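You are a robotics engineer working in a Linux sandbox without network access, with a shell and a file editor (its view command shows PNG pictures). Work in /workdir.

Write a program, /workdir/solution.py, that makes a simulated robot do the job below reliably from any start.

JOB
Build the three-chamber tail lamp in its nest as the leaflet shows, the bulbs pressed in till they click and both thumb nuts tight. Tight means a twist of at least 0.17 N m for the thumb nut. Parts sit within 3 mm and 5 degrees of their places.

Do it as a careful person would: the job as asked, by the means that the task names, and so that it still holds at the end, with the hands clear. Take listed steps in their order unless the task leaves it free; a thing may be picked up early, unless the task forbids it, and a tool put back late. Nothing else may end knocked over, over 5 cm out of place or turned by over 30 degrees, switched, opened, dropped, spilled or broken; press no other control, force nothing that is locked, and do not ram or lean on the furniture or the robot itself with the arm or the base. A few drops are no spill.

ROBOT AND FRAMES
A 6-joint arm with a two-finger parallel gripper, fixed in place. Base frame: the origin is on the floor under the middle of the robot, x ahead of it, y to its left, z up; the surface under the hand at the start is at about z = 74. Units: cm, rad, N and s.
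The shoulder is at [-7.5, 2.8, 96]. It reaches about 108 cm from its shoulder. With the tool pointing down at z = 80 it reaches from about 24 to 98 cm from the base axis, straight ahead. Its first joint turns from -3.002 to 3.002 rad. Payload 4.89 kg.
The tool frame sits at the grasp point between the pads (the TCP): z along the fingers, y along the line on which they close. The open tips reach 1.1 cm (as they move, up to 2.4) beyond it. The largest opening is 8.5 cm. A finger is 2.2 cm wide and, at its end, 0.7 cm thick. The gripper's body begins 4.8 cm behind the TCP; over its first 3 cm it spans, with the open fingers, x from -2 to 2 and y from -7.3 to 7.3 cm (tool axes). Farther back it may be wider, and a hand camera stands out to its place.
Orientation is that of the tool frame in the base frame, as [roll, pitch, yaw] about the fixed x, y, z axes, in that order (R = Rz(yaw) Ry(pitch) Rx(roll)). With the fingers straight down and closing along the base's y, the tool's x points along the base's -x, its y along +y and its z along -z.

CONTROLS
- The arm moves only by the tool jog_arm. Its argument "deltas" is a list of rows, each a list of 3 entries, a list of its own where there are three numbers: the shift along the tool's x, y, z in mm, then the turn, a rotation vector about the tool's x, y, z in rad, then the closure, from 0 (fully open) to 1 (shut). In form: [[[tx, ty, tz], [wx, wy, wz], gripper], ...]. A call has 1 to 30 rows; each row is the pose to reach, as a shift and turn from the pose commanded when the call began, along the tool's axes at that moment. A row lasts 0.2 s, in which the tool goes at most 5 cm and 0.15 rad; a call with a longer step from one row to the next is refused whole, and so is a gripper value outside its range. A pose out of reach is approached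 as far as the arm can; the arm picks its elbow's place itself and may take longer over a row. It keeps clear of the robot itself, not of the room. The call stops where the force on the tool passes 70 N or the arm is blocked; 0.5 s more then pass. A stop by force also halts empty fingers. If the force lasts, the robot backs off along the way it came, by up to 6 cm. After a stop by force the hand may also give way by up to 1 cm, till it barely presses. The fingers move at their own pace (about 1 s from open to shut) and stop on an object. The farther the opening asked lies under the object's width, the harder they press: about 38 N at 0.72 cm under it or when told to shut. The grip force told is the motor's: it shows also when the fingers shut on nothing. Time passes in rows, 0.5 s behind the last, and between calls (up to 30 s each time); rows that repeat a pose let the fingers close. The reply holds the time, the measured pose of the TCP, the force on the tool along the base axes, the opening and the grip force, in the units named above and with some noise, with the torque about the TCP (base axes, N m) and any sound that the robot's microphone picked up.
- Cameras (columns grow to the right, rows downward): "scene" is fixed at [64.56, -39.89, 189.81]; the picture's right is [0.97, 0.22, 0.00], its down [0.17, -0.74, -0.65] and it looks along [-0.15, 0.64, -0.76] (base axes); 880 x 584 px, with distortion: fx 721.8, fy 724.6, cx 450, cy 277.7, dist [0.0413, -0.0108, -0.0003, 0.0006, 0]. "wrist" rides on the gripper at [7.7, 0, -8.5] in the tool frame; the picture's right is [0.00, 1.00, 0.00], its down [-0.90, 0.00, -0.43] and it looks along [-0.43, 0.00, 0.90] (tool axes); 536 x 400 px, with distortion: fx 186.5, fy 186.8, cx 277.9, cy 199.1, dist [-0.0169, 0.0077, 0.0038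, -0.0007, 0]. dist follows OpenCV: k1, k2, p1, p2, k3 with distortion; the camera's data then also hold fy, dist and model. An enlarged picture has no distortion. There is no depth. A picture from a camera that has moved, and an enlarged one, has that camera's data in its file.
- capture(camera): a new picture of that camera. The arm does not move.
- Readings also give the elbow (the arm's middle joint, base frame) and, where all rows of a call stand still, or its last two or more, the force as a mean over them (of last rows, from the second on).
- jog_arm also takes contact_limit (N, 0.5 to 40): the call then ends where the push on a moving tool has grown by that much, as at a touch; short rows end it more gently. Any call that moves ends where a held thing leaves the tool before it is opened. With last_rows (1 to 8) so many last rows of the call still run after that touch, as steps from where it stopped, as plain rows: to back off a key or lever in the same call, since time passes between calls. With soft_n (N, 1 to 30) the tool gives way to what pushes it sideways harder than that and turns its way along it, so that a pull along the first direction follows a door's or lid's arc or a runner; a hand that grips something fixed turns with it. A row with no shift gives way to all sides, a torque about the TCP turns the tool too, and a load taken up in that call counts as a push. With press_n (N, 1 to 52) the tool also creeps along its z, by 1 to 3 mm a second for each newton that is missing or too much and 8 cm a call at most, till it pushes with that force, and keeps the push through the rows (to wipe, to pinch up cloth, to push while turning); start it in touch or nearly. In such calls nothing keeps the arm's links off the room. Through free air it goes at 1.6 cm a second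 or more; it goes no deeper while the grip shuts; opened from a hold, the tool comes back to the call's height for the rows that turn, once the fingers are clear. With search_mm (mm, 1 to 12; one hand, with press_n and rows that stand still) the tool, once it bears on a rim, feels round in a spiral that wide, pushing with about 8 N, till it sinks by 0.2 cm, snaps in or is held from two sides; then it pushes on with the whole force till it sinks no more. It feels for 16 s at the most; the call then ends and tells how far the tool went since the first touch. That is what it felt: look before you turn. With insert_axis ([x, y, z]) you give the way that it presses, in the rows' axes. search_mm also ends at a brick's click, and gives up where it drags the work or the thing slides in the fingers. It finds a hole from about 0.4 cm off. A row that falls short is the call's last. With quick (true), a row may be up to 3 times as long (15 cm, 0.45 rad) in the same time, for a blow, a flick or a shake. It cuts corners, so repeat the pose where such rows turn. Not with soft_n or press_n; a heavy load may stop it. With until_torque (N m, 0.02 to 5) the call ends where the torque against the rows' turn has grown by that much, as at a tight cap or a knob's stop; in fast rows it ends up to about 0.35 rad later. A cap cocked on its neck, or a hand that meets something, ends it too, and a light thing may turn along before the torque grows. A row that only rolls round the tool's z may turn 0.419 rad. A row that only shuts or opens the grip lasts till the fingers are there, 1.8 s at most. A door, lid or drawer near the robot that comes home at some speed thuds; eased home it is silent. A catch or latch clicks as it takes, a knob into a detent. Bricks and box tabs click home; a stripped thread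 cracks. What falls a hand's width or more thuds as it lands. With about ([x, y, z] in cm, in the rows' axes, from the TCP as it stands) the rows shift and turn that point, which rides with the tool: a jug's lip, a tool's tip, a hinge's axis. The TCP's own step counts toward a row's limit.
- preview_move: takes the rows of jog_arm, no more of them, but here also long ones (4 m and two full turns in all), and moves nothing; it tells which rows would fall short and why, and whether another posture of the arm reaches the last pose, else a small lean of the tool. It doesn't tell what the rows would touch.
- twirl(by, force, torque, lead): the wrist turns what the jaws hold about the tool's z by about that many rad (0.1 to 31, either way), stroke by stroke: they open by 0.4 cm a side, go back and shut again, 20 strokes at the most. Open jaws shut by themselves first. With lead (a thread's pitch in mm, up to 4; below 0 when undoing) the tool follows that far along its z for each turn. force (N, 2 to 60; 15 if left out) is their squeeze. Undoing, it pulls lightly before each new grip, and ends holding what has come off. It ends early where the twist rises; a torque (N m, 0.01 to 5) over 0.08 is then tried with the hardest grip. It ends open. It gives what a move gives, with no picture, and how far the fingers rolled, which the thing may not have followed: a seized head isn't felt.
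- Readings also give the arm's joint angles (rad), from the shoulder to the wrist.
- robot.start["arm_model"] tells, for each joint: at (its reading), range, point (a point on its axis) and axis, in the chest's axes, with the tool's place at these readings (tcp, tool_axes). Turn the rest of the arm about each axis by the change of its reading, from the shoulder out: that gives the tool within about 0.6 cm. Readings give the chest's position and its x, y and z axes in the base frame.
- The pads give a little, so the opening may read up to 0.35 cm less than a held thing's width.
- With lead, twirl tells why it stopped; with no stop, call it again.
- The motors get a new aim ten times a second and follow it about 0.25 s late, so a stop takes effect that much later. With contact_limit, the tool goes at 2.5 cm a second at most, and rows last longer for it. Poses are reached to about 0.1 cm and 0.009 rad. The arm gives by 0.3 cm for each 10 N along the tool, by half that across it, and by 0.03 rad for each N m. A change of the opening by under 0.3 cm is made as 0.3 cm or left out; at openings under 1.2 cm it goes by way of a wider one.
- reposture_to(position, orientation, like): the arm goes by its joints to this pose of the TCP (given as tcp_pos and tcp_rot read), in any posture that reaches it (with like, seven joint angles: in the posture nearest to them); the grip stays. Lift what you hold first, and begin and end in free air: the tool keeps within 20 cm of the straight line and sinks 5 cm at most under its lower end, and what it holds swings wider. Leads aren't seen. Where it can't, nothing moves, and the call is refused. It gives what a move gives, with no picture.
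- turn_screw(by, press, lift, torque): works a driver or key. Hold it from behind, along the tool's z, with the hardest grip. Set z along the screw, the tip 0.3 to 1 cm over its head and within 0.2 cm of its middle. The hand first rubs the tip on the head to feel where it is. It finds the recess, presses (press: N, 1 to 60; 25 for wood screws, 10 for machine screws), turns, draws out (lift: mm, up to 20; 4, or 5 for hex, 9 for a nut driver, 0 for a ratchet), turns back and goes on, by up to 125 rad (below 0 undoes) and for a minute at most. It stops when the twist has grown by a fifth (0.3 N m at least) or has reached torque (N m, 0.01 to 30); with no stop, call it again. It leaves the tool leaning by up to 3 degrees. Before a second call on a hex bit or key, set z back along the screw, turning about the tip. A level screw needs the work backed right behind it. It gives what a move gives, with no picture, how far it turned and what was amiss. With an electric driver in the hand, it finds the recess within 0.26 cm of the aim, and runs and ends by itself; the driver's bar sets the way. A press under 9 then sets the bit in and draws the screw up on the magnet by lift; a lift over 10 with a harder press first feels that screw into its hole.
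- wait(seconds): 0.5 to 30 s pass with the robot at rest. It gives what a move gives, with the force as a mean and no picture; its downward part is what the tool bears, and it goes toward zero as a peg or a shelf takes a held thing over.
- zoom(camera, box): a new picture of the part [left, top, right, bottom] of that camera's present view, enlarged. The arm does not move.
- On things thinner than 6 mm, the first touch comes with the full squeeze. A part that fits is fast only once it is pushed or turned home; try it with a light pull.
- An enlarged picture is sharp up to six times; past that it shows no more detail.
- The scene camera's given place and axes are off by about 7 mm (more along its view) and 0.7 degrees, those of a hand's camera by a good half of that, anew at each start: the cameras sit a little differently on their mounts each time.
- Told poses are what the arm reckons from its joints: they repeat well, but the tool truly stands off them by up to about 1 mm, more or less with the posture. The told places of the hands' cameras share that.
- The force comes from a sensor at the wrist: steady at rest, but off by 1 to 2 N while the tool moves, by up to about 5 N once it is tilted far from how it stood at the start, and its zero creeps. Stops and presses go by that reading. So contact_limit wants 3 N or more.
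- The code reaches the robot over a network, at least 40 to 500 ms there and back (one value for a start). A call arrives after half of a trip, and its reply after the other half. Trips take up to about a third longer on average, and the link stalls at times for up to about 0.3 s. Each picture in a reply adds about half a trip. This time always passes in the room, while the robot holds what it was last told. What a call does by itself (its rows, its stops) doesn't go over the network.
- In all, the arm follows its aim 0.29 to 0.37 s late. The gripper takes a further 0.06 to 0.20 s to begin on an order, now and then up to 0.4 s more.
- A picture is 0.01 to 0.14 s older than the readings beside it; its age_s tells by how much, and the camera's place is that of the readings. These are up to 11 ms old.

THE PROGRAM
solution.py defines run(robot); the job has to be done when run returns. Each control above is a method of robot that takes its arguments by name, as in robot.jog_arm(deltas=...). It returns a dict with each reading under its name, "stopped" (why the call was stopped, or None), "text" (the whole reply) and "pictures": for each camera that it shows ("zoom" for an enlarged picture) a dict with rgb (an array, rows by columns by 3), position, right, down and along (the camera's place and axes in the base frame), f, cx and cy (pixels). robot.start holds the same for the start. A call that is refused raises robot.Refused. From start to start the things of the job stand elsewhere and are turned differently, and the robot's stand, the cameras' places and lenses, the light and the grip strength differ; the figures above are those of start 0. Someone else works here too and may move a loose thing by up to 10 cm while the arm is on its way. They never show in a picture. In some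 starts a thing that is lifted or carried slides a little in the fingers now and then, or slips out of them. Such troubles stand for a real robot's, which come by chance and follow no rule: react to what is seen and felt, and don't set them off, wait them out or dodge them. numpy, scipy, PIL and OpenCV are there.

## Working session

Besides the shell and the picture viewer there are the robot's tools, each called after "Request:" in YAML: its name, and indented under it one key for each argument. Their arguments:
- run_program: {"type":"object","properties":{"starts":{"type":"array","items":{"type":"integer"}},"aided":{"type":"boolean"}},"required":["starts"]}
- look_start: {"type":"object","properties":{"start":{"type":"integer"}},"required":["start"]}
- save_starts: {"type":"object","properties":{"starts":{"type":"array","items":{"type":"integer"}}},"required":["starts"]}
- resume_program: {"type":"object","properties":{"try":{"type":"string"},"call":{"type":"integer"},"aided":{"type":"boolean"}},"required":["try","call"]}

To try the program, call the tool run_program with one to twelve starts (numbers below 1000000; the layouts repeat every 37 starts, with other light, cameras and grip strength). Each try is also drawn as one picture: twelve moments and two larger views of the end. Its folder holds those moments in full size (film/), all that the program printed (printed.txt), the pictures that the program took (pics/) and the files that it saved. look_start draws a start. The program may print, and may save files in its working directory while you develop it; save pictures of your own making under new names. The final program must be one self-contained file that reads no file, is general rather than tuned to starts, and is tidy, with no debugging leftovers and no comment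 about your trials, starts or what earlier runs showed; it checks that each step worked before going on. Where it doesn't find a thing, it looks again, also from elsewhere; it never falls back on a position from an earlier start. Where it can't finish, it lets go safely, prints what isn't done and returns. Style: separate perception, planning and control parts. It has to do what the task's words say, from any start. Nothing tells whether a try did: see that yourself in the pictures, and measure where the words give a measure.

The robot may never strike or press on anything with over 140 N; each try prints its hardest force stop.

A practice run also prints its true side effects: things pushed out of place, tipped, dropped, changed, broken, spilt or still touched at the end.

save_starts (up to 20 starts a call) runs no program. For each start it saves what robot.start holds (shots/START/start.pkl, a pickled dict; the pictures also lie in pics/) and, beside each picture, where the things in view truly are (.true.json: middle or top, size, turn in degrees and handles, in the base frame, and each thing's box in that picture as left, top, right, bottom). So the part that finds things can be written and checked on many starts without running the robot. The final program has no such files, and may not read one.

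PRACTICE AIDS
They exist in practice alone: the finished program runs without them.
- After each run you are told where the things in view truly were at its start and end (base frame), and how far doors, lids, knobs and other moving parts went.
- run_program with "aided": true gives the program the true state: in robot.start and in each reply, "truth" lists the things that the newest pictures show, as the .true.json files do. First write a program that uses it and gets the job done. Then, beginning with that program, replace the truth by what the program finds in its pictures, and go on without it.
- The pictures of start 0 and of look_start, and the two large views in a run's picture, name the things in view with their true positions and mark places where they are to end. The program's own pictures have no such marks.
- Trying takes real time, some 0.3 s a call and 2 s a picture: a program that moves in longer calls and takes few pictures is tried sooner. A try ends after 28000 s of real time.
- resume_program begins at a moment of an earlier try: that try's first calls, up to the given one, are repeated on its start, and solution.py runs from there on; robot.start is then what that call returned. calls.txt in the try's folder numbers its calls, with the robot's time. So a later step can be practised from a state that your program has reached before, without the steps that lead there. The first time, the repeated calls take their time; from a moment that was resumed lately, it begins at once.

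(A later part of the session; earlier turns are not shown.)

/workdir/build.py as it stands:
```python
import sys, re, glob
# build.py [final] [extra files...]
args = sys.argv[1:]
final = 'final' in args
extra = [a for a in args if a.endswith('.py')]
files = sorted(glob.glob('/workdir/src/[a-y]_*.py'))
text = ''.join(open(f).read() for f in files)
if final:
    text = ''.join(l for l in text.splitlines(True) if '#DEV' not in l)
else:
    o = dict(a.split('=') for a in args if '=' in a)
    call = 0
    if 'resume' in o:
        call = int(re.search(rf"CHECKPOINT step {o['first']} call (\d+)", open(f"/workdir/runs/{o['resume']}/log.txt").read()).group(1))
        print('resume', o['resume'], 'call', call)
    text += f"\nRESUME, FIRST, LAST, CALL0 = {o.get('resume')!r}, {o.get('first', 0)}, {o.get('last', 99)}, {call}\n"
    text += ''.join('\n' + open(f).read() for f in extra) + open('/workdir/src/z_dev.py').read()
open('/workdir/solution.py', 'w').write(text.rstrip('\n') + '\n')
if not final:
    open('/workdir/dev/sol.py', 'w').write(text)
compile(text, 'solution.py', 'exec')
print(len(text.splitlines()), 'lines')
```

```bash
cd /workdir && python3 - <<'EOF'
def seq(r):
    L=[l.split() for l in open(f'runs/{r}/calls.txt')]
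    t=[0]+[float(l[1]) for l in L]
    return [(int(l[0]),l[3][0],round(t[i+1]-t[i],1)) for i,l in enumerate(L)]
for r,hi in (('040_start31',470),('041_start31',460)):
    s=seq(r)[38:hi]
    print(r)
    for i in range(0,len(s),24):
        print(s[i][0],' '.join(('z' if k=='z' else f'{d}') for n,k,d in s[i:i+24]))
EOF
sed -n 224,400p runs/041_start31/log.txt | grep -v -e TRUTH -e "  >" | cut -c1-170 | head -130
```

```text
040_start31
39 z z 5.2 1.8 z 1.8 5.2 2.3 2.3 z 7.3 z 1.8 1.6 1.5 6.2 7.8 2.0 2.3 4.0 z 2.8 z 2.8
63 z 4.1 z z 3.2 z 6.0 1.7 z 1.8 4.9 2.6 2.4 z 6.3 z 1.8 1.5 1.8 3.6 8.7 1.9 2.4 3.0
87 1.7 1.6 1.6 6.3 2.7 2.8 2.7 1.6 1.5 1.8 4.0 z 2.9 z 2.8 z 4.0 z z 4.0 z 5.9 1.8 z
111 1.8 5.0 2.1 2.4 z 6.7 z 1.9 1.5 1.8 1.5 1.5 1.6 4.7 1.9 2.4 2.7 1.7 1.6 1.6 1.5 1.6 6.1 2.7
135 2.8 1.6 1.5 1.8 4.0 z 2.8 z 2.8 z 5.3 z z 4.3 z 8.8 1.8 5.1 3.7 1.9 2.6 z 4.0 z
159 4.0 z 6.9 z 4.0 z 4.0 z 5.4 z 8.7 1.8 5.1 3.8 1.9 2.5 z 4.0 z 4.0 z 7.1 z 4.0
183 z 4.0 z 5.5 z 9.0 1.8 4.9 3.7 2.0 2.6 z 5.3 z 3.0 z 7.1 z 4.0 z 4.1 z 5.6 z
207 8.0 1.8 5.0 3.8 2.0 2.5 z 4.0 z 4.0 z 7.0 z 4.0 z 4.1 z 5.4 z 4.4 1.7 z 1.8 5.2
231 2.1 2.4 z 4.8 z 1.8 1.6 5.1 1.9 2.3 4.8 z 4.0 z 4.2 z 7.0 z 4.0 z 4.1 z 5.4 z
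255 3.9 1.7 z 1.8 4.9 2.8 2.4 z 7.1 z 1.8 1.5 1.6 1.5 1.8 3.9 9.0 1.9 2.3 3.2 1.7 1.6 1.6 1.5
279 1.6 6.2 2.8 2.7 2.8 1.5 1.5 1.8 2.8 z 2.8 z 2.9 z 4.9 z z 3.3 1.8 z 1.8 4.9 2.1 2.4
303 z 5.2 z 1.9 1.6 1.5 1.6 5.1 2.0 2.3 4.0 1.7 1.6 1.5 1.5 4.6 2.8 2.5 6.3 6.3 1.6 1.9 1.7 2.8
327 z 2.8 z 2.8 z 4.2 z z 3.3 1.7 z 1.8 5.2 2.3 2.4 z 6.5 z 1.8 1.5 1.6 1.6 6.6 2.1
351 2.4 2.4 z 2.8 z 2.8 z 3.0 z z 3.0 1.8 z 1.8 5.0 2.8 2.3 z 3.9 z 1.8 1.5 6.3 1.9
375 2.4 3.1 z 2.9 z 2.8 z 3.6 z z 4.1 1.7 z 5.2 3.2 z 3.7 z 2.8 z z 3.0 1.7 z
399 1.8 4.9 2.2 2.3 z 4.9 z 1.8 6.4 2.0 2.3 3.0 z 2.9 z 2.8 z 3.2 z z 3.0 1.8 z 1.8
423 5.0 2.3 2.4 z 5.2 z 1.9 1.5 4.5 6.7 4.9 1.8 z 1.8 1.6 1.6 1.5 4.1 8.6 1.7 1.9 2.4 4.2 z
447 2.8 z 2.8 z 4.1 z z 2.5 1.8 z 1.9 4.9 2.3 2.4 z 6.1 z 1.9 4.5 2.0 2.3 3.8 z z
041_start31
39 3.4 z z 5.2 1.8 z 1.8 5.1 2.3 2.4 z 7.2 z 1.8 1.6 1.5 6.7 1.9 2.4 4.0 z 2.8 z 2.8
63 z 1.8 3.7 z z 3.2 z 6.0 1.8 z 1.9 4.9 2.5 2.4 z 6.3 z 1.9 1.5 1.8 1.6 1.5 4.2 7.8
87 2.0 2.3 3.0 1.8 1.5 1.6 1.5 6.5 2.7 2.8 2.7 1.6 1.6 1.7 4.0 z 2.9 z 2.8 z 1.7 3.8 z z
111 4.1 z 6.0 1.8 z 1.8 5.0 2.1 2.4 z 6.7 z 1.8 1.5 1.8 3.3 5.6 2.1 2.4 2.9 1.7 1.6 6.3 2.7
135 2.8 1.5 1.5 1.8 4.0 z 2.8 z 2.8 z 1.7 5.0 z z 4.3 z 9.2 1.7 5.1 3.7 2.0 2.6 z 4.1
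159 z 4.1 z 6.9 z 4.1 z 4.1 z 5.4 z 8.8 1.7 5.1 3.7 1.9 2.6 z 4.0 z 4.1 z 7.0 z
183 4.1 z 4.0 z 5.4 z 8.5 1.8 4.8 3.6 2.0 2.5 z 5.4 z 3.1 z 6.9 z 4.0 z 4.0 z 5.3
207 z 3.4 1.7 z 1.8 4.9 2.2 2.3 z 4.6 z 1.9 1.5 5.0 1.9 2.4 4.2 z 4.1 z 4.1 z 7.0 z
231 4.0 z 4.0 z 5.3 z 3.2 1.7 z 1.8 5.2 2.3 2.3 z 2.8 z 1.9 4.9 1.9 2.4 3.4 z 4.0 z
255 4.1 z 7.0 z 4.1 z 4.1 z 5.4 z 3.0 1.8 z 1.9 4.9 2.8 2.4 z 6.3 z 1.9 1.8 1.5 1.5
279 1.6 4.7 2.0 2.3 3.4 1.8 1.5 6.4 2.7 2.7 1.6 1.6 1.7 2.8 z 2.8 z 2.8 z 1.7 4.6 z z 3.3
303 1.7 z 1.8 5.0 2.5 2.4 z 4.9 z 1.8 5.4 2.0 2.3 4.0 1.8 1.5 4.4 2.8 6.3 6.4 6.3 1.6 1.9 1.7
327 2.8 z 2.9 z 2.8 z 1.7 4.0 z z 3.3 1.8 z 1.8 5.2 2.3 2.3 z 6.5 z 1.9 6.4 2.0 2.3
351 2.4 z 2.8 z 2.8 z 1.7 2.8 z z 3.0 1.7 z 5.4 2.0 z 2.9 z 2.8 z z 3.0 1.8 z
375 1.8 5.1 2.1 2.4 z 4.3 z 1.8 1.6 6.4 2.1 2.4 2.9 z 2.8 z 2.8 z 1.7 3.4 z z 4.0 1.7
399 z 1.9 4.9 2.1 2.4 z 5.0 z 1.9 1.5 6.2 2.0 2.3 3.0 z 2.8 z 2.9 z 1.8 2.8 z z 3.1
423 1.8 z 1.8 5.2 2.2 2.3 z 5.3 z 1.8 1.6 1.5 1.6 4.4 8.6 5.0 1.8 z 1.8 1.6 4.3 12.2 1.6 5.8
447 2.0 2.3 4.0 z 2.8 z 2.8 z 1.7 3.9 z z 2.5 1.8
CHECKPOINT step 3 call 145
  #146 t332.3 jog_a19  [25.45, 81.83, 85.9] F [0.1, -0.3, 0.6] T [0.06, -0.01, 0.0] w 8.51 0.0
    check rack 0.73 0.03
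    check clear bulb 0.92 0.05
   refresh: new [] 6 clutter
  #149 t337.8 jog_a14  [24.69, 75.73, 84.27] F [-0.4, -0.7, -0.8] T [0.1, -0.09, 0.07] w 8.51 0.1
located clear bulb [23.973 75.485 75.1  ] z[-0.02   0.998 -0.063] h-170.56 0.89
drag clear bulb [23.969 75.66  78.541] z[ 0.  0. -1.] h180.00 [-2.121 -2.121  0.   ]
  #151 t347.4 jog_a7  [24.0, 75.57, 81.6] F [-0.3, -0.8, 0.6] T [0.11, -0.05, 0.01] w 0.0 33.4
  #152 t349.1 jog_a3  [24.01, 75.57, 81.61] F [-0.3, -0.6, 0.6] T [0.07, -0.04, 0.01] w 0.0 33.7 mean force: [-0.48, -0.71, 0.5]
  #153 t354.2 jog_a29 {'contact_limit': 3} [23.94, 75.62, 78.38] F [-0.1, -0.2, 1.3] T [0.04, -0.02, 0.0] w 0.0 33.9 stopped in row 20: the force on the tool changed by a
  #154 t357.9 jog_a13 {'press_n': 3, 'contact_limit': 15} [21.85, 73.52, 78.38] F [-0.5, -0.6, 0.6] T [0.08, -0.05, 0.0] w 0.0 33.4
  #155 t359.9 jog_a4  [21.85, 73.44, 82.85] F [-0.7, -0.8, -0.2] T [0.11, -0.1, -0.01] w 0.0 33.1
  #156 t362.5 jog_a7  [14.46, 72.15, 97.87] F [-0.4, -0.9, -0.5] T [0.13, -0.08, 0.07] w 8.51 0.1
  #158 t367.0 jog_a13  [23.2, 79.55, 98.17] F [-0.1, -0.5, 0.6] T [0.06, -0.01, 0.0] w 8.51 0.1
  #160 t371.5 jog_a13  [28.07, 69.4, 97.85] F [-1.3, -0.4, 2.0] T [-0.03, -0.26, -0.13] w 8.51 0.1
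      guess [24.005 75.426 75.089] z[-0.077  0.993 -0.09 ] h-163.57 support 0.91 misfit 0.03 gap -0.10
      guess [24.005 75.427 75.089] z[-0.079  0.993 -0.089] h16.63 support 0.91 misfit 0.03 gap -0.10
      guess [24.004 75.429 75.096] z[-0.088  0.993 -0.082] h-2.99 support 0.80 misfit 0.04 gap -0.10
      guess [24.004 75.425 75.09 ] z[-0.076  0.993 -0.093] h13.75 support 0.91 misfit 0.03 gap -0.11
      guess [24.005 75.427 75.089] z[-0.079  0.993 -0.09 ] h-163.22 support 0.91 misfit 0.03 gap -0.10
      guess [24.005 75.426 75.089] z[-0.077  0.993 -0.09 ] h-163.52 support 0.91 misfit 0.03 gap -0.10
      guess [24.001 75.428 75.098] z[-0.091  0.992 -0.091] h1.15 support 0.79 misfit 0.04 gap -0.09
      guess [24.004 75.427 75.086] z[-0.081  0.992 -0.092] h-162.78 support 0.91 misfit 0.03 gap -0.10
      guess [23.986 75.586 75.084] z[ 0.039 -0.937  0.348] h-122.36 support 0.57 misfit 0.08 gap -0.49
      guess [23.986 75.591 75.077] z[ 0.053 -0.943  0.33 ] h90.41 support 0.56 misfit 0.07 gap -0.44
      guess [23.985 75.605 75.079] z[ 0.055 -0.97   0.236] h-26.54 support 0.53 misfit 0.08 gap -0.27
      guess [23.983 75.599 75.072] z[ 0.085 -0.963  0.256] h22.05 support 0.52 misfit 0.07 gap -0.29
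stray clear bulb [24.004 75.427 75.086] z[-0.081  0.992 -0.092] h-162.78 0.91
  #162 t378.8 jog_a22  [24.36, 75.44, 85.75] F [-0.1, -0.9, -0.5] T [0.13, -0.03, 0.09] w 8.51 0.0
  #164 t383.4 jog_a13  [25.55, 81.6, 83.67] F [-0.2, -0.6, 0.3] T [0.09, -0.02, -0.01] w 8.51 0.1
  #166 t387.9 jog_a13  [23.53, 75.72, 85.74] F [-1.1, -0.2, 2.1] T [-0.06, -0.22, -0.1] w 8.51 0.2
      guess [24.005 75.42  75.082] z[-0.077  0.995 -0.059] h-167.56 support 0.85 misfit 0.03 gap -0.09
      guess [24.007 75.42  75.09 ] z[-0.084  0.994 -0.075] h22.22 support 0.75 misfit 0.03 gap -0.10
      guess [24.006 75.419 75.078] z[-0.076  0.995 -0.066] h13.31 support 0.86 misfit 0.03 gap -0.10
      guess [24.005 75.427 75.078] z[-0.083  0.996 -0.045] h1.95 support 0.68 misfit 0.04 gap -0.09
      guess [24.003 75.419 75.085] z[-0.086  0.994 -0.061] h3.18 support 0.70 misfit 0.04 gap -0.09
      guess [24.005 75.423 75.082] z[-0.078  0.994 -0.073] h-9.75 support 0.72 misfit 0.04 gap -0.11
      guess [24.003 75.417 75.084] z[-0.083  0.995 -0.063] h4.99 support 0.72 misfit 0.04 gap -0.10
      guess [24.009 75.421 75.084] z[-0.084  0.994 -0.074] h-22.05 support 0.72 misfit 0.03 gap -0.10
      guess [23.992 75.625 75.057] z[ 0.04  -0.98   0.193] h-134.47 support 0.38 misfit 0.09 gap -0.25
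      guess [23.992 75.624 75.06 ] z[ 0.057 -0.978  0.201] h84.18 support 0.38 misfit 0.08 gap -0.25
      guess [23.99  75.624 75.06 ] z[ 0.068 -0.979  0.193] h23.95 support 0.37 misfit 0.08 gap -0.25
      guess [23.991 75.629 75.064] z[ 0.053 -0.99   0.133] h-10.59 support 0.37 misfit 0.10 gap -0.17
      guess [24.006 75.419 75.078] z[-0.076  0.995 -0.066] h-166.66 support 0.86 misfit 0.03 gap -0.10
stray clear bulb [24.006 75.419 75.078] z[-0.076  0.995 -0.066] h-166.66 0.86
  #168 t393.7 jog_a13  [25.37, 81.58, 95.61] F [-0.2, -0.5, 0.6] T [0.08, -0.03, -0.01] w 8.51 0.0
    check gasket 0.99 0.04
    check rack 0.77 0.02
   refresh: new [] 6 clutter
drag clear bulb [23.992 75.595 78.52 ] z[ 0.  0. -1.] h180.00 [-2.121 -2.121  0.   ]
  #170 t403.0 jog_a13  [23.93, 75.74, 81.48] F [-0.2, -0.3, 0.6] T [0.04, -0.03, 0.0] w 0.0 33.6
  #171 t404.7 jog_a3  [23.93, 75.74, 81.48] F [-0.2, -0.3, 0.6] T [0.04, -0.02, 0.0] w 0.0 34.2 mean force: [-0.3, -0.33, 0.48]
  #172 t409.8 jog_a29 {'contact_limit': 3} [23.96, 75.72, 78.36] F [-0.2, -0.8, 1.4] T [0.15, -0.02, 0.02] w 0.0 33.6 stopped in row 20: the force on the tool changed by 
  #173 t413.5 jog_a13 {'press_n': 3, 'contact_limit': 15} [21.85, 73.54, 78.41] F [-0.2, -0.9, 0.8] T [0.14, -0.01, -0.01] w 0.0 33.5
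  #174 t415.4 jog_a4  [21.86, 73.57, 82.94] F [-0.4, -0.5, 0.5] T [0.07, -0.05, -0.02] w 0.0 34.2
  #175 t418.0 jog_a7  [14.47, 72.18, 97.81] F [-0.5, -0.9, -0.5] T [0.14, -0.08, 0.08] w 8.51 0.1
  #177 t422.5 jog_a13  [23.16, 79.55, 98.21] F [-0.1, -0.6, 0.6] T [0.09, -0.02, -0.01] w 8.51 0.0
  #179 t427.0 jog_a13  [28.03, 69.34, 97.81] F [-1.3, -0.8, 1.7] T [0.02, -0.23, -0.15] w 8.51 0.1
      guess [23.39  75.245 75.09 ] z[-0.12   0.992 -0.037] h-4.80 support 0.86 misfit 0.05 gap -0.07
      guess [23.392 75.238 75.08 ] z[-0.087  0.996 -0.031] h-135.58 support 0.84 misfit 0.05 gap -0.08
      guess [23.392 75.249 75.088] z[-0.137  0.99  -0.043] h-0.47 support 0.85 misfit 0.05 gap -0.08
      guess [23.39  75.245 75.09 ] z[-0.12   0.992 -0.037] h-4.81 support 0.86 misfit 0.05 gap -0.07
      guess [23.393 75.238 75.086] z[-0.117  0.993 -0.027] h-165.57 support 0.77 misfit 0.05 gap -0.07
      guess [23.393 75.234 75.094] z[-0.121  0.992 -0.048] h5.56 support 0.79 misfit 0.06 gap -0.08
      guess [23.394 75.235 75.088] z[-0.119  0.993 -0.024] h9.54 support 0.78 misfit 0.06 gap -0.07
      guess [23.412 75.037 75.079] z[ 0.169 -0.978  0.124] h172.82 support 0.55 misfit 0.06 gap -0.13
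      guess [23.354 75.438 75.087] z[ 0.139 -0.985  0.102] h-35.71 support 0.44 misfit 0.09 gap -0.30
      guess [23.36  75.422 75.085] z[ 0.133 -0.985  0.109] h-143.48 support 0.43 misfit 0.09 gap -0.34
      guess [23.348 75.453 75.08 ] z[ 0.182 -0.974  0.132] h4.11 support 0.43 misfit 0.09 gap -0.32
      guess [23.358 75.432 75.083] z[ 0.125 -0.984  0.13 ] h-45.39 support 0.44 misfit 0.09 gap -0.29
stray clear bulb [23.39  75.245 75.09 ] z[-0.12   0.992 -0.037] h-4.80 0.86
  #181 t434.4 jog_a22  [23.7, 75.26, 85.8] F [-0.1, -0.8, -0.5] T [0.13, -0.03, 0.08] w 8.51 0.1
  #183 t438.9 jog_a13  [24.88, 81.44, 83.69] F [0.1, -0.7, 0.8] T [0.11, 0.0, -0.01] w 8.51 0.2
  #185 t443.3 jog_a13  [22.88, 75.52, 85.69] F [-1.2, -0.6, 1.9] T [0.02, -0.24, -0.14] w 8.51 0.0
      guess [23.379 75.239 75.078] z[-0.13   0.991  0.005] h-171.24 support 0.82 misfit 0.05 gap -0.07
      guess [23.379 75.239 75.076] z[-0.124  0.992  0.012] h-175.03 support 0.65 misfit 0.05 gap -0.08
      guess [23.379 75.239 75.078] z[-0.13   0.991  0.005] h8.72 support 0.82 misfit 0.04 gap -0.07
      guess [23.38  75.238 75.082] z[-0.125  0.992 -0.008] h-176.04 support 0.71 misfit 0.05 gap -0.06
      guess [23.379 75.238 75.082] z[-0.137  0.991 -0.002] h7.83 support 0.64 misfit 0.05 gap -0.07
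      guess [23.378 75.24  75.077] z[-0.128  0.992  0.005] h7.14 support 0.62 misfit 0.06 gap -0.07
      guess [23.377 75.238 75.081] z[-0.124  0.992 -0.002] h-172.82 support 0.64 misfit 0.06 gap -0.06
      guess [23.377 75.242 75.073] z[-0.129  0.991  0.017] h7.87 support 0.63 misfit 0.06 gap -0.08
      guess [23.339 75.461 75.077] z[ 0.142 -0.985  0.097] h139.70 support 0.31 misfit 0.10 gap -0.39
      guess [23.342 75.458 75.071] z[ 0.12  -0.987  0.11 ] h-161.86 support 0.31 misfit 0.10 gap -0.27
      guess [23.339 75.46  75.074] z[ 0.126 -0.987  0.103] h-1.29 support 0.31 misfit 0.10 gap -0.38
      guess [23.345 75.451 75.067] z[ 0.15  -0.983  0.109] h27.29 support 0.32 misfit 0.09 gap -0.35
      guess [23.379 75.239 75.078] z[-0.13   0.991  0.005] h8.76 support 0.82 misfit 0.04 gap -0.07
stray clear bulb [23.379 75.239 75.078] z[-0.13   0.991  0.005] h8.72 0.82
  #187 t449.2 jog_a13  [24.77, 81.4, 95.64] F [0.0, -0.4, 0.3] T [0.05, 0.0, -0.01] w 8.51 0.0
    check gasket 1.0 0.07
    check rack 0.79 0.0
   refresh: new [] 6 clutter
drag clear bulb [23.357 75.412 78.481] z[ 0.  0. -1.] h180.00 [2.772 1.148 0.   ]
  #189 t458.2 jog_a12  [23.38, 75.49, 81.47] F [-0.6, -0.7, 1.3] T [0.1, -0.08, 0.01] w 0.0 31.8
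  #190 t460.0 jog_a3  [23.38, 75.49, 81.48] F [-0.6, -0.4, 1.1] T [0.06, -0.09, 0.01] w 0.0 31.6 mean force: [-0.56, -0.59, 1.1]
  #191 t464.8 jog_a29 {'contact_limit': 3} [23.36, 75.51, 78.42] F [-0.5, -0.6, 1.5] T [0.12, -0.07, 0.0] w 0.0 31.3 stopped in row 20: the force on the tool changed by a
  #192 t468.4 jog_a12 {'press_n': 3, 'contact_limit': 15} [26.06, 76.59, 78.39] F [-0.6, -0.6, 1.1] T [0.07, -0.06, 0.0] w 0.0 31.4
  #193 t470.4 jog_a4  [26.1, 76.63, 82.89] F [-0.4, -0.8, 0.7] T [0.1, -0.05, -0.01] w 0.0 32.0
  #194 t472.9 jog_a7  [18.86, 75.53, 97.81] F [-0.3, -0.8, -0.6] T [0.12, -0.06, 0.07] w 8.47 0.0
  #196 t478.8 jog_a20  [21.77, 81.11, 98.14] F [-0.5, -0.5, 0.4] T [0.08, -0.06, 0.03] w 8.47 0.0
  #198 t482.4 jog_a8  [31.98, 72.08, 97.74] F [-1.5, -0.5, 2.5] T [-0.04, -0.31, -0.14] w 8.47 0.1
      guess [24.914 75.471 75.127] z[-0.184  0.983 -0.018] h-171.59 support 0.83 misfit 0.02 gap -0.03
      guess [24.915 75.457 75.119] z[-0.179  0.984 -0.019] h10.40 support 0.89 misfit 0.02 gap -0.04
      guess [24.916 75.453 75.125] z[-0.173  0.984 -0.026] h-169.59 support 0.88 misfit 0.02 gap -0.04
      guess [24.917 75.464 75.116] z[-0.191  0.981 -0.011] h11.57 support 0.88 misfit 0.02 gap -0.04
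      guess [24.914 75.445 75.13 ] z[-0.163  0.986 -0.04 ] h-169.66 support 0.89 misfit 0.02 gap -0.03
      guess [24.911 75.469 75.123] z[-0.174  0.985 -0.016] h153.81 support 0.78 misfit 0.02 gap -0.03
      guess [24.912 75.475 75.115] z[-0.187  0.982  0.   ] h10.80 support 0.83 misfit 0.02 gap -0.03
      guess [24.915 75.473 75.121] z[-0.197  0.98  -0.015] h10.32 support 0.85 misfit 0.02 gap -0.03
      guess [24.873 75.693 75.095] z[ 0.164 -0.98   0.109] h167.79 support 0.54 misfit 0.09 gap -0.11
      guess [24.875 75.68  75.099] z[ 0.19  -0.978  0.085] h10.84 support 0.50 misfit 0.10 gap -0.09
      guess [24.869 75.702 75.112] z[ 0.221 -0.974 -0.045] h-168.89 support 0.49 misfit 0.10 gap -0.12
      guess [24.868 75.696 75.09 ] z[ 0.216 -0.966  0.144] h38.50 support 0.56 misfit 0.09 gap -0.13
stray clear bulb [24.914 75.445 75.13 ] z[-0.163  0.986 -0.04 ] h-169.66 0.89
  #200 t489.7 jog_a22  [25.34, 75.51, 85.81] F [-0.3, -1.0, -0.2] T [0.13, -0.03, 0.08] w 8.47 0.0
  #202 t494.2 jog_a13  [26.41, 81.6, 83.62] F [-0.1, -0.5, 0.7] T [0.09, -0.01, -0.01] w 8.47 0.1
  #204 t498.7 jog_a13  [24.46, 75.75, 85.75] F [-1.1, -0.5, 2.2] T [-0.02, -0.24, -0.13] w 8.47 0.0
      guess [24.918 75.503 75.104] z[-0.179  0.984 -0.018] h-166.71 support 0.71 misfit 0.02 gap -0.05
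      guess [24.919 75.495 75.111] z[-0.166  0.986 -0.002] h9.58 support 0.75 misfit 0.02 gap -0.03
      guess [24.92  75.495 75.109] z[-0.171  0.985 -0.003] h10.01 support 0.77 misfit 0.02 gap -0.03
      guess [24.917 75.506 75.102] z[-0.173  0.985 -0.014] h-173.28 support 0.68 misfit 0.02 gap -0.05
      guess [24.921 75.497 75.108] z[-0.173  0.985  0.003] h9.92 support 0.80 misfit 0.02 gap -0.04
      guess [24.917 75.503 75.103] z[-0.183  0.983 -0.015] h9.81 support 0.69 misfit 0.02 gap -0.05
      guess [24.915 75.506 75.101] z[-0.178  0.984 -0.008] h8.94 support 0.74 misfit 0.02 gap -0.05
      guess [24.92  75.499 75.11 ] z[-0.174  0.985 -0.003] h-170.04 support 0.72 misfit 0.02 gap -0.04
      guess [24.879 75.698 75.09 ] z[ 0.197 -0.972  0.127] h-141.81 support 0.34 misfit 0.10 gap -0.13
      guess [24.861 75.81  75.109] z[ 0.203 -0.979 -0.025] h10.84 support 0.30 misfit 0.12 gap -0.19
      guess [24.865 75.788 75.108] z[ 0.212 -0.977  0.007] h12.61 support 0.26 misfit 0.12 gap -0.15
      guess [24.877 75.704 75.085] z[ 0.19  -0.974  0.125] h114.62 support 0.33 misfit 0.10 gap -0.13
```

```bash
cd /workdir && sed -n 317,324p runs/040_start31/calls.txt && cat > solution.py <<'EOF'
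def run(robot):
    print(robot.start["text"])
    print(robot.capture(camera="wrist")["text"][:80])
EOF
```

```text
317 782.6 s jog_arm
318 787.2 s jog_arm
319 790.0 s jog_arm
320 792.5 s jog_arm
321 798.8 s jog_arm
322 805.1 s jog_arm
323 806.7 s jog_arm
324 808.6 s jog_arm
```

Request:
resume_program:
  try: "040_start31"
  call: 320

```text
start 31: the program ran to its end; ended at 793 s after 1 calls; force stops 1, the hardest at 70 N; side effects: none; picture: runs/042_start31/film.png
truly, at the start (base frame, cm): triple reflector middle [54.9, 56.1, 74.8], turned -50.0 degrees; lamp gasket middle [24.1, 67.6, 75.6], turned 43.0 degrees; lamp bezel middle [68.4, 25.3, 75.8], turned 26.0 degrees; orange lens middle [101.1, 17.3, 75.8], turned -108.0 degrees; red lens middle [68.4, 41.7, 75.8], turned -156.0 degrees; white lens middle [84.2, 24.3, 75.8], turned -80.0 degrees; orange wedge bulb middle [39.5, 59.6, 75.0], turned 37.0 degrees; clear wedge bulb middle [23.9, 75.0, 75.0], turned 10.0 degrees; clear wedge bulb middle [35.8, 56.2, 75.0], turned 7.0 degrees; thumb nut middle [68.1, 4.3, 74.8], turned -92.0 degrees; thumb nut middle [91.7, 31.2, 74.8], turned -78.0 degrees; blue parts rest middle [68.4, 25.3, 74.7], turned -64.0 degrees; lamp housing middle [52.3, 45.3, 77.5], turned -45.0 degrees
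truly, at the end (base frame, cm): triple reflector middle [52.4, 45.3, 77.7], turned 135.0 degrees; lamp gasket middle [52.4, 45.4, 77.9], turned -45.0 degrees; lamp bezel middle [68.4, 25.3, 75.8], turned 26.0 degrees; red lens middle [68.4, 41.7, 75.8], turned -156.0 degrees; orange wedge bulb middle [48.1, 49.5, 78.7], turned -45.0 degrees; clear wedge bulb middle [56.6, 41.0, 78.7], turned 135.0 degrees; clear wedge bulb middle [52.4, 45.3, 78.7], turned -46.0 degrees; thumb nut middle [68.1, 4.3, 74.8], turned -92.0 degrees; thumb nut middle [91.7, 31.2, 74.8], turned -78.0 degrees; lamp housing middle [52.4, 45.3, 77.5], turned -45.0 degrees; blue parts rest middle [68.4, 25.3, 74.7], turned -64.0 degrees; leaflet middle [74.7, 65.0, 87.3], turned -48.0 degrees; yellow parts rest middle [24.1, 67.6, 74.7], turned -47.0 degrees
time: 792.5
tcp_pos: [52.38, 45.38, 80.44]
tcp_rot: [-3.138, -0.009, -2.361]
ft_force: [-0.5, -0.4, 1.0]
ft_torque: [0.05, -0.09, 0.0]
grip_width: 4.6
gripper_force: 0.1
joint angles: [0.569, 0.613, 0.0, 1.686, 2.29, 1.576, -0.211]
elbow: [26.2, 13.71, 130.8]
joints allow a turn about the tool's z of: [3.142, -2.793]
chest position: [-0.02, 0.01, 95.99]
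chest axes: [[1.0, 0.0, 0.0], [0.0, 1.0, 0.0], [0.0, 0.0, 1.0]]
stops so far: 1, the hardest at 70 N
stopped in row 8: the force on the tool passed its limit at 70 N (the readings are from after the stop); the commanded pose is now the measured one
taken
```

```bash
cd /workdir && python3 build.py final && md5sum solution.py dev/final_039.py && ls runs | tail -2
```

```text
2396 lines
b1df57b91e41e1d74961fd85cf89f2d4  solution.py
b1df57b91e41e1d74961fd85cf89f2d4  dev/final_039.py
041_start31
042_start31
```

```bash
cd /workdir && md5sum solution.py dev/final_039.py && python3 - <<'EOF'
import numpy as np
# true end places as reported for run 040: gasket, bezel, orange, red, white, nut, nut, housing
E={131:[45.3,45.1,45.3,45.2,40.9,49.4,45.2,45.2,49.5,40.9,36.9,53.5,53.7,36.9,45.3,45.2],
133:[55.8,48.8,55.8,48.8,51.5,53.1,55.8,48.9,60.1,44.7,47.5,57.1,64.2,40.5,55.9,48.8],
136:[52.3,59.4,52.4,59.4,48.1,63.6,52.4,59.4,56.6,55.2,44.0,67.7,60.7,51.1,52.4,59.4],
30:[55.9,48.9,55.9,48.9,51.7,53.1,55.9,48.9,60.2,44.6,47.5,57.1,64.3,40.5,55.9,48.8],
31:[52.4,45.2,52.4,45.3,48.1,49.4,52.4,45.2,56.7,41.0,44.0,53.6,60.7,36.9,52.4,45.2],
32:[59.5,45.3,59.4,45.4,55.2,49.5,59.4,45.3,63.7,41.1,51.0,53.6,67.7,37.0,59.4,45.3],
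33:[52.4,52.4,52.4,52.3,48.1,56.6,52.4,52.3,56.6,48.1,44.0,60.6,60.7,44.0,52.4,52.3],
34:[62.9,48.9,62.9,48.9,58.7,53.1,62.9,48.8,67.2,44.7,54.6,57.1,71.3,40.5,63.0,48.8],
35:[48.8,55.8,48.8,55.9,44.4,60.2,48.7,55.9,53.0,51.7,40.4,64.2,57.2,47.6,48.8,55.9],
36:[45.2,45.3,45.2,45.4,41.0,49.5,45.3,45.3,49.5,41.0,36.9,53.6,53.6,37.0,45.2,45.3]}
u=np.array([1,-1])/2**.5
for s,v in E.items():
    p=np.reshape(v,(-1,2)); want=p[-1]+np.outer([0,0,-6,0,6,-11.8,11.8],u)
    print(s,'worst offset mm',round(10*np.linalg.norm(p[:-1]-want,axis=1).max(),1))
EOF
```

```text
b1df57b91e41e1d74961fd85cf89f2d4  solution.py
b1df57b91e41e1d74961fd85cf89f2d4  dev/final_039.py
131 worst offset mm 1.6
133 worst offset mm 1.7
136 worst offset mm 1.0
30 worst offset mm 1.0
31 worst offset mm 1.0
32 worst offset mm 1.0
33 worst offset mm 1.0
34 worst offset mm 1.5
35 worst offset mm 1.7
36 worst offset mm 1.0
```

Request:
run_program:
  starts: [142,144]

```text
start 142: the program ran to its end; ended at 1362 s after 521 calls; force stops 0; side effects: none; picture: runs/043_start142/film.png
truly, at the start (base frame, cm): triple reflector middle [54.9, 56.1, 74.8], turned -50.0 degrees; lamp gasket middle [24.0, 67.6, 75.6], turned 43.0 degrees; lamp bezel middle [68.4, 25.3, 75.8], turned 26.0 degrees; orange lens middle [101.1, 17.3, 75.8], turned -108.0 degrees; red lens middle [68.4, 41.7, 75.8], turned -156.0 degrees; white lens middle [84.2, 24.3, 75.8], turned -80.0 degrees; orange wedge bulb middle [39.4, 59.6, 75.0], turned 37.0 degrees; clear wedge bulb middle [23.9, 75.0, 75.0], turned 10.0 degrees; clear wedge bulb middle [35.8, 56.2, 75.0], turned 7.0 degrees; thumb nut middle [68.1, 4.3, 74.8], turned -92.0 degrees; thumb nut middle [91.7, 31.2, 74.8], turned -78.0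 degrees; lamp housing middle [52.3, 45.3, 77.5], turned -45.0 degrees; yellow parts rest middle [24.0, 67.6, 74.7], turned -47.0 degrees
truly, at the end (base frame, cm): lamp gasket middle [52.3, 45.3, 77.4], turned -45.0 degrees; lamp bezel middle [52.3, 45.3, 78.3], turned -45.0 degrees; orange lens middle [48.0, 49.6, 79.4], turned -76.0 degrees; red lens middle [52.3, 45.3, 79.4], turned -179.0 degrees; white lens middle [56.6, 41.1, 79.4], turned -93.0 degrees; thumb nut middle [60.7, 37.0, 79.6], turned -58.0 degrees; thumb nut middle [44.0, 53.7, 79.6], turned -14.0 degrees; lamp housing middle [52.3, 45.3, 77.5], turned -45.0 degrees; blue parts rest middle [68.4, 25.3, 74.7], turned -64.0 degrees; leaflet middle [74.7, 65.0, 87.3], turned -48.0 degrees
nut at -12 cm: there is no clear way
The lamp is built: 3 clicks were heard, and both nuts hold 0.25 N m.

start 144: the program ran to its end; ended at 1308 s after 523 calls; force stops 0; side effects: none; picture: runs/043_start144/film.png
truly, at the start (base frame, cm): triple reflector middle [37.7, 47.2, 74.8], turned 49.0 degrees; lamp gasket middle [37.5, 77.7, 75.6], turned 49.0 degrees; lamp bezel middle [72.0, 32.9, 75.8], turned 55.0 degrees; orange lens middle [82.9, 26.4, 75.8], turned -33.0 degrees; red lens middle [52.2, 27.7, 75.8], turned -117.0 degrees; white lens middle [100.1, 31.7, 75.8], turned -129.0 degrees; orange wedge bulb middle [50.9, 68.8, 75.0], turned -108.0 degrees; clear wedge bulb middle [27.2, 73.7, 75.0], turned -71.0 degrees; clear wedge bulb middle [11.7, 82.8, 75.0], turned 135.0 degrees; thumb nut middle [70.7, 43.6, 74.8], turned 115.0 degrees; thumb nut middle [57.8, 22.4, 74.8], turned -32.0 degrees; lamp housing middle [52.3, 52.3, 77.5], turned -45.0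 degrees
truly, at the end (base frame, cm): lamp gasket middle [52.4, 52.3, 77.4], turned -45.0 degrees; lamp bezel middle [52.4, 52.3, 78.3], turned -45.0 degrees; orange lens middle [48.1, 56.6, 79.4], turned -4.0 degrees; red lens middle [52.4, 52.3, 79.4], turned -132.0 degrees; white lens middle [56.7, 48.1, 79.4], turned -61.0 degrees; thumb nut middle [44.0, 60.6, 79.6], turned 137.0 degrees; thumb nut middle [60.7, 44.0, 79.6], turned -33.0 degrees; lamp housing middle [52.4, 52.3, 77.5], turned -45.0 degrees; blue parts rest middle [72.0, 32.9, 74.7], turned -35.0 degrees; leaflet middle [76.6, 71.1, 87.3], turned -32.0 degrees
bezel at +0 cm: it does not go into its seat
The lamp is built: 3 clicks were heard, and both nuts hold 0.25 N m.
```

```bash
cd /workdir && md5sum solution.py runs/039_start100/solution.py runs/040_start36/solution.py runs/043_start144/solution.py && cat runs/039_*/printed.txt runs/040_*/printed.txt runs/043_*/printed.txt | sed -E 's/^[a-z ]+ at [+-][0-9]+ cm: //; s/stopped in row [0-9]+: //' | sort | uniq -c
```

```text
b1df57b91e41e1d74961fd85cf89f2d4  solution.py
b1df57b91e41e1d74961fd85cf89f2d4  runs/039_start100/solution.py
b1df57b91e41e1d74961fd85cf89f2d4  runs/040_start36/solution.py
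b1df57b91e41e1d74961fd85cf89f2d4  runs/043_start144/solution.py
     22 The lamp is built: 3 clicks were heard, and both nuts hold 0.25 N m.
      8 it does not go into its seat
      6 it is no longer where it was seen
      3 the move was stopped: the held thing left the tool; the commanded pose is now the measured one
      2 there is no clear way
```

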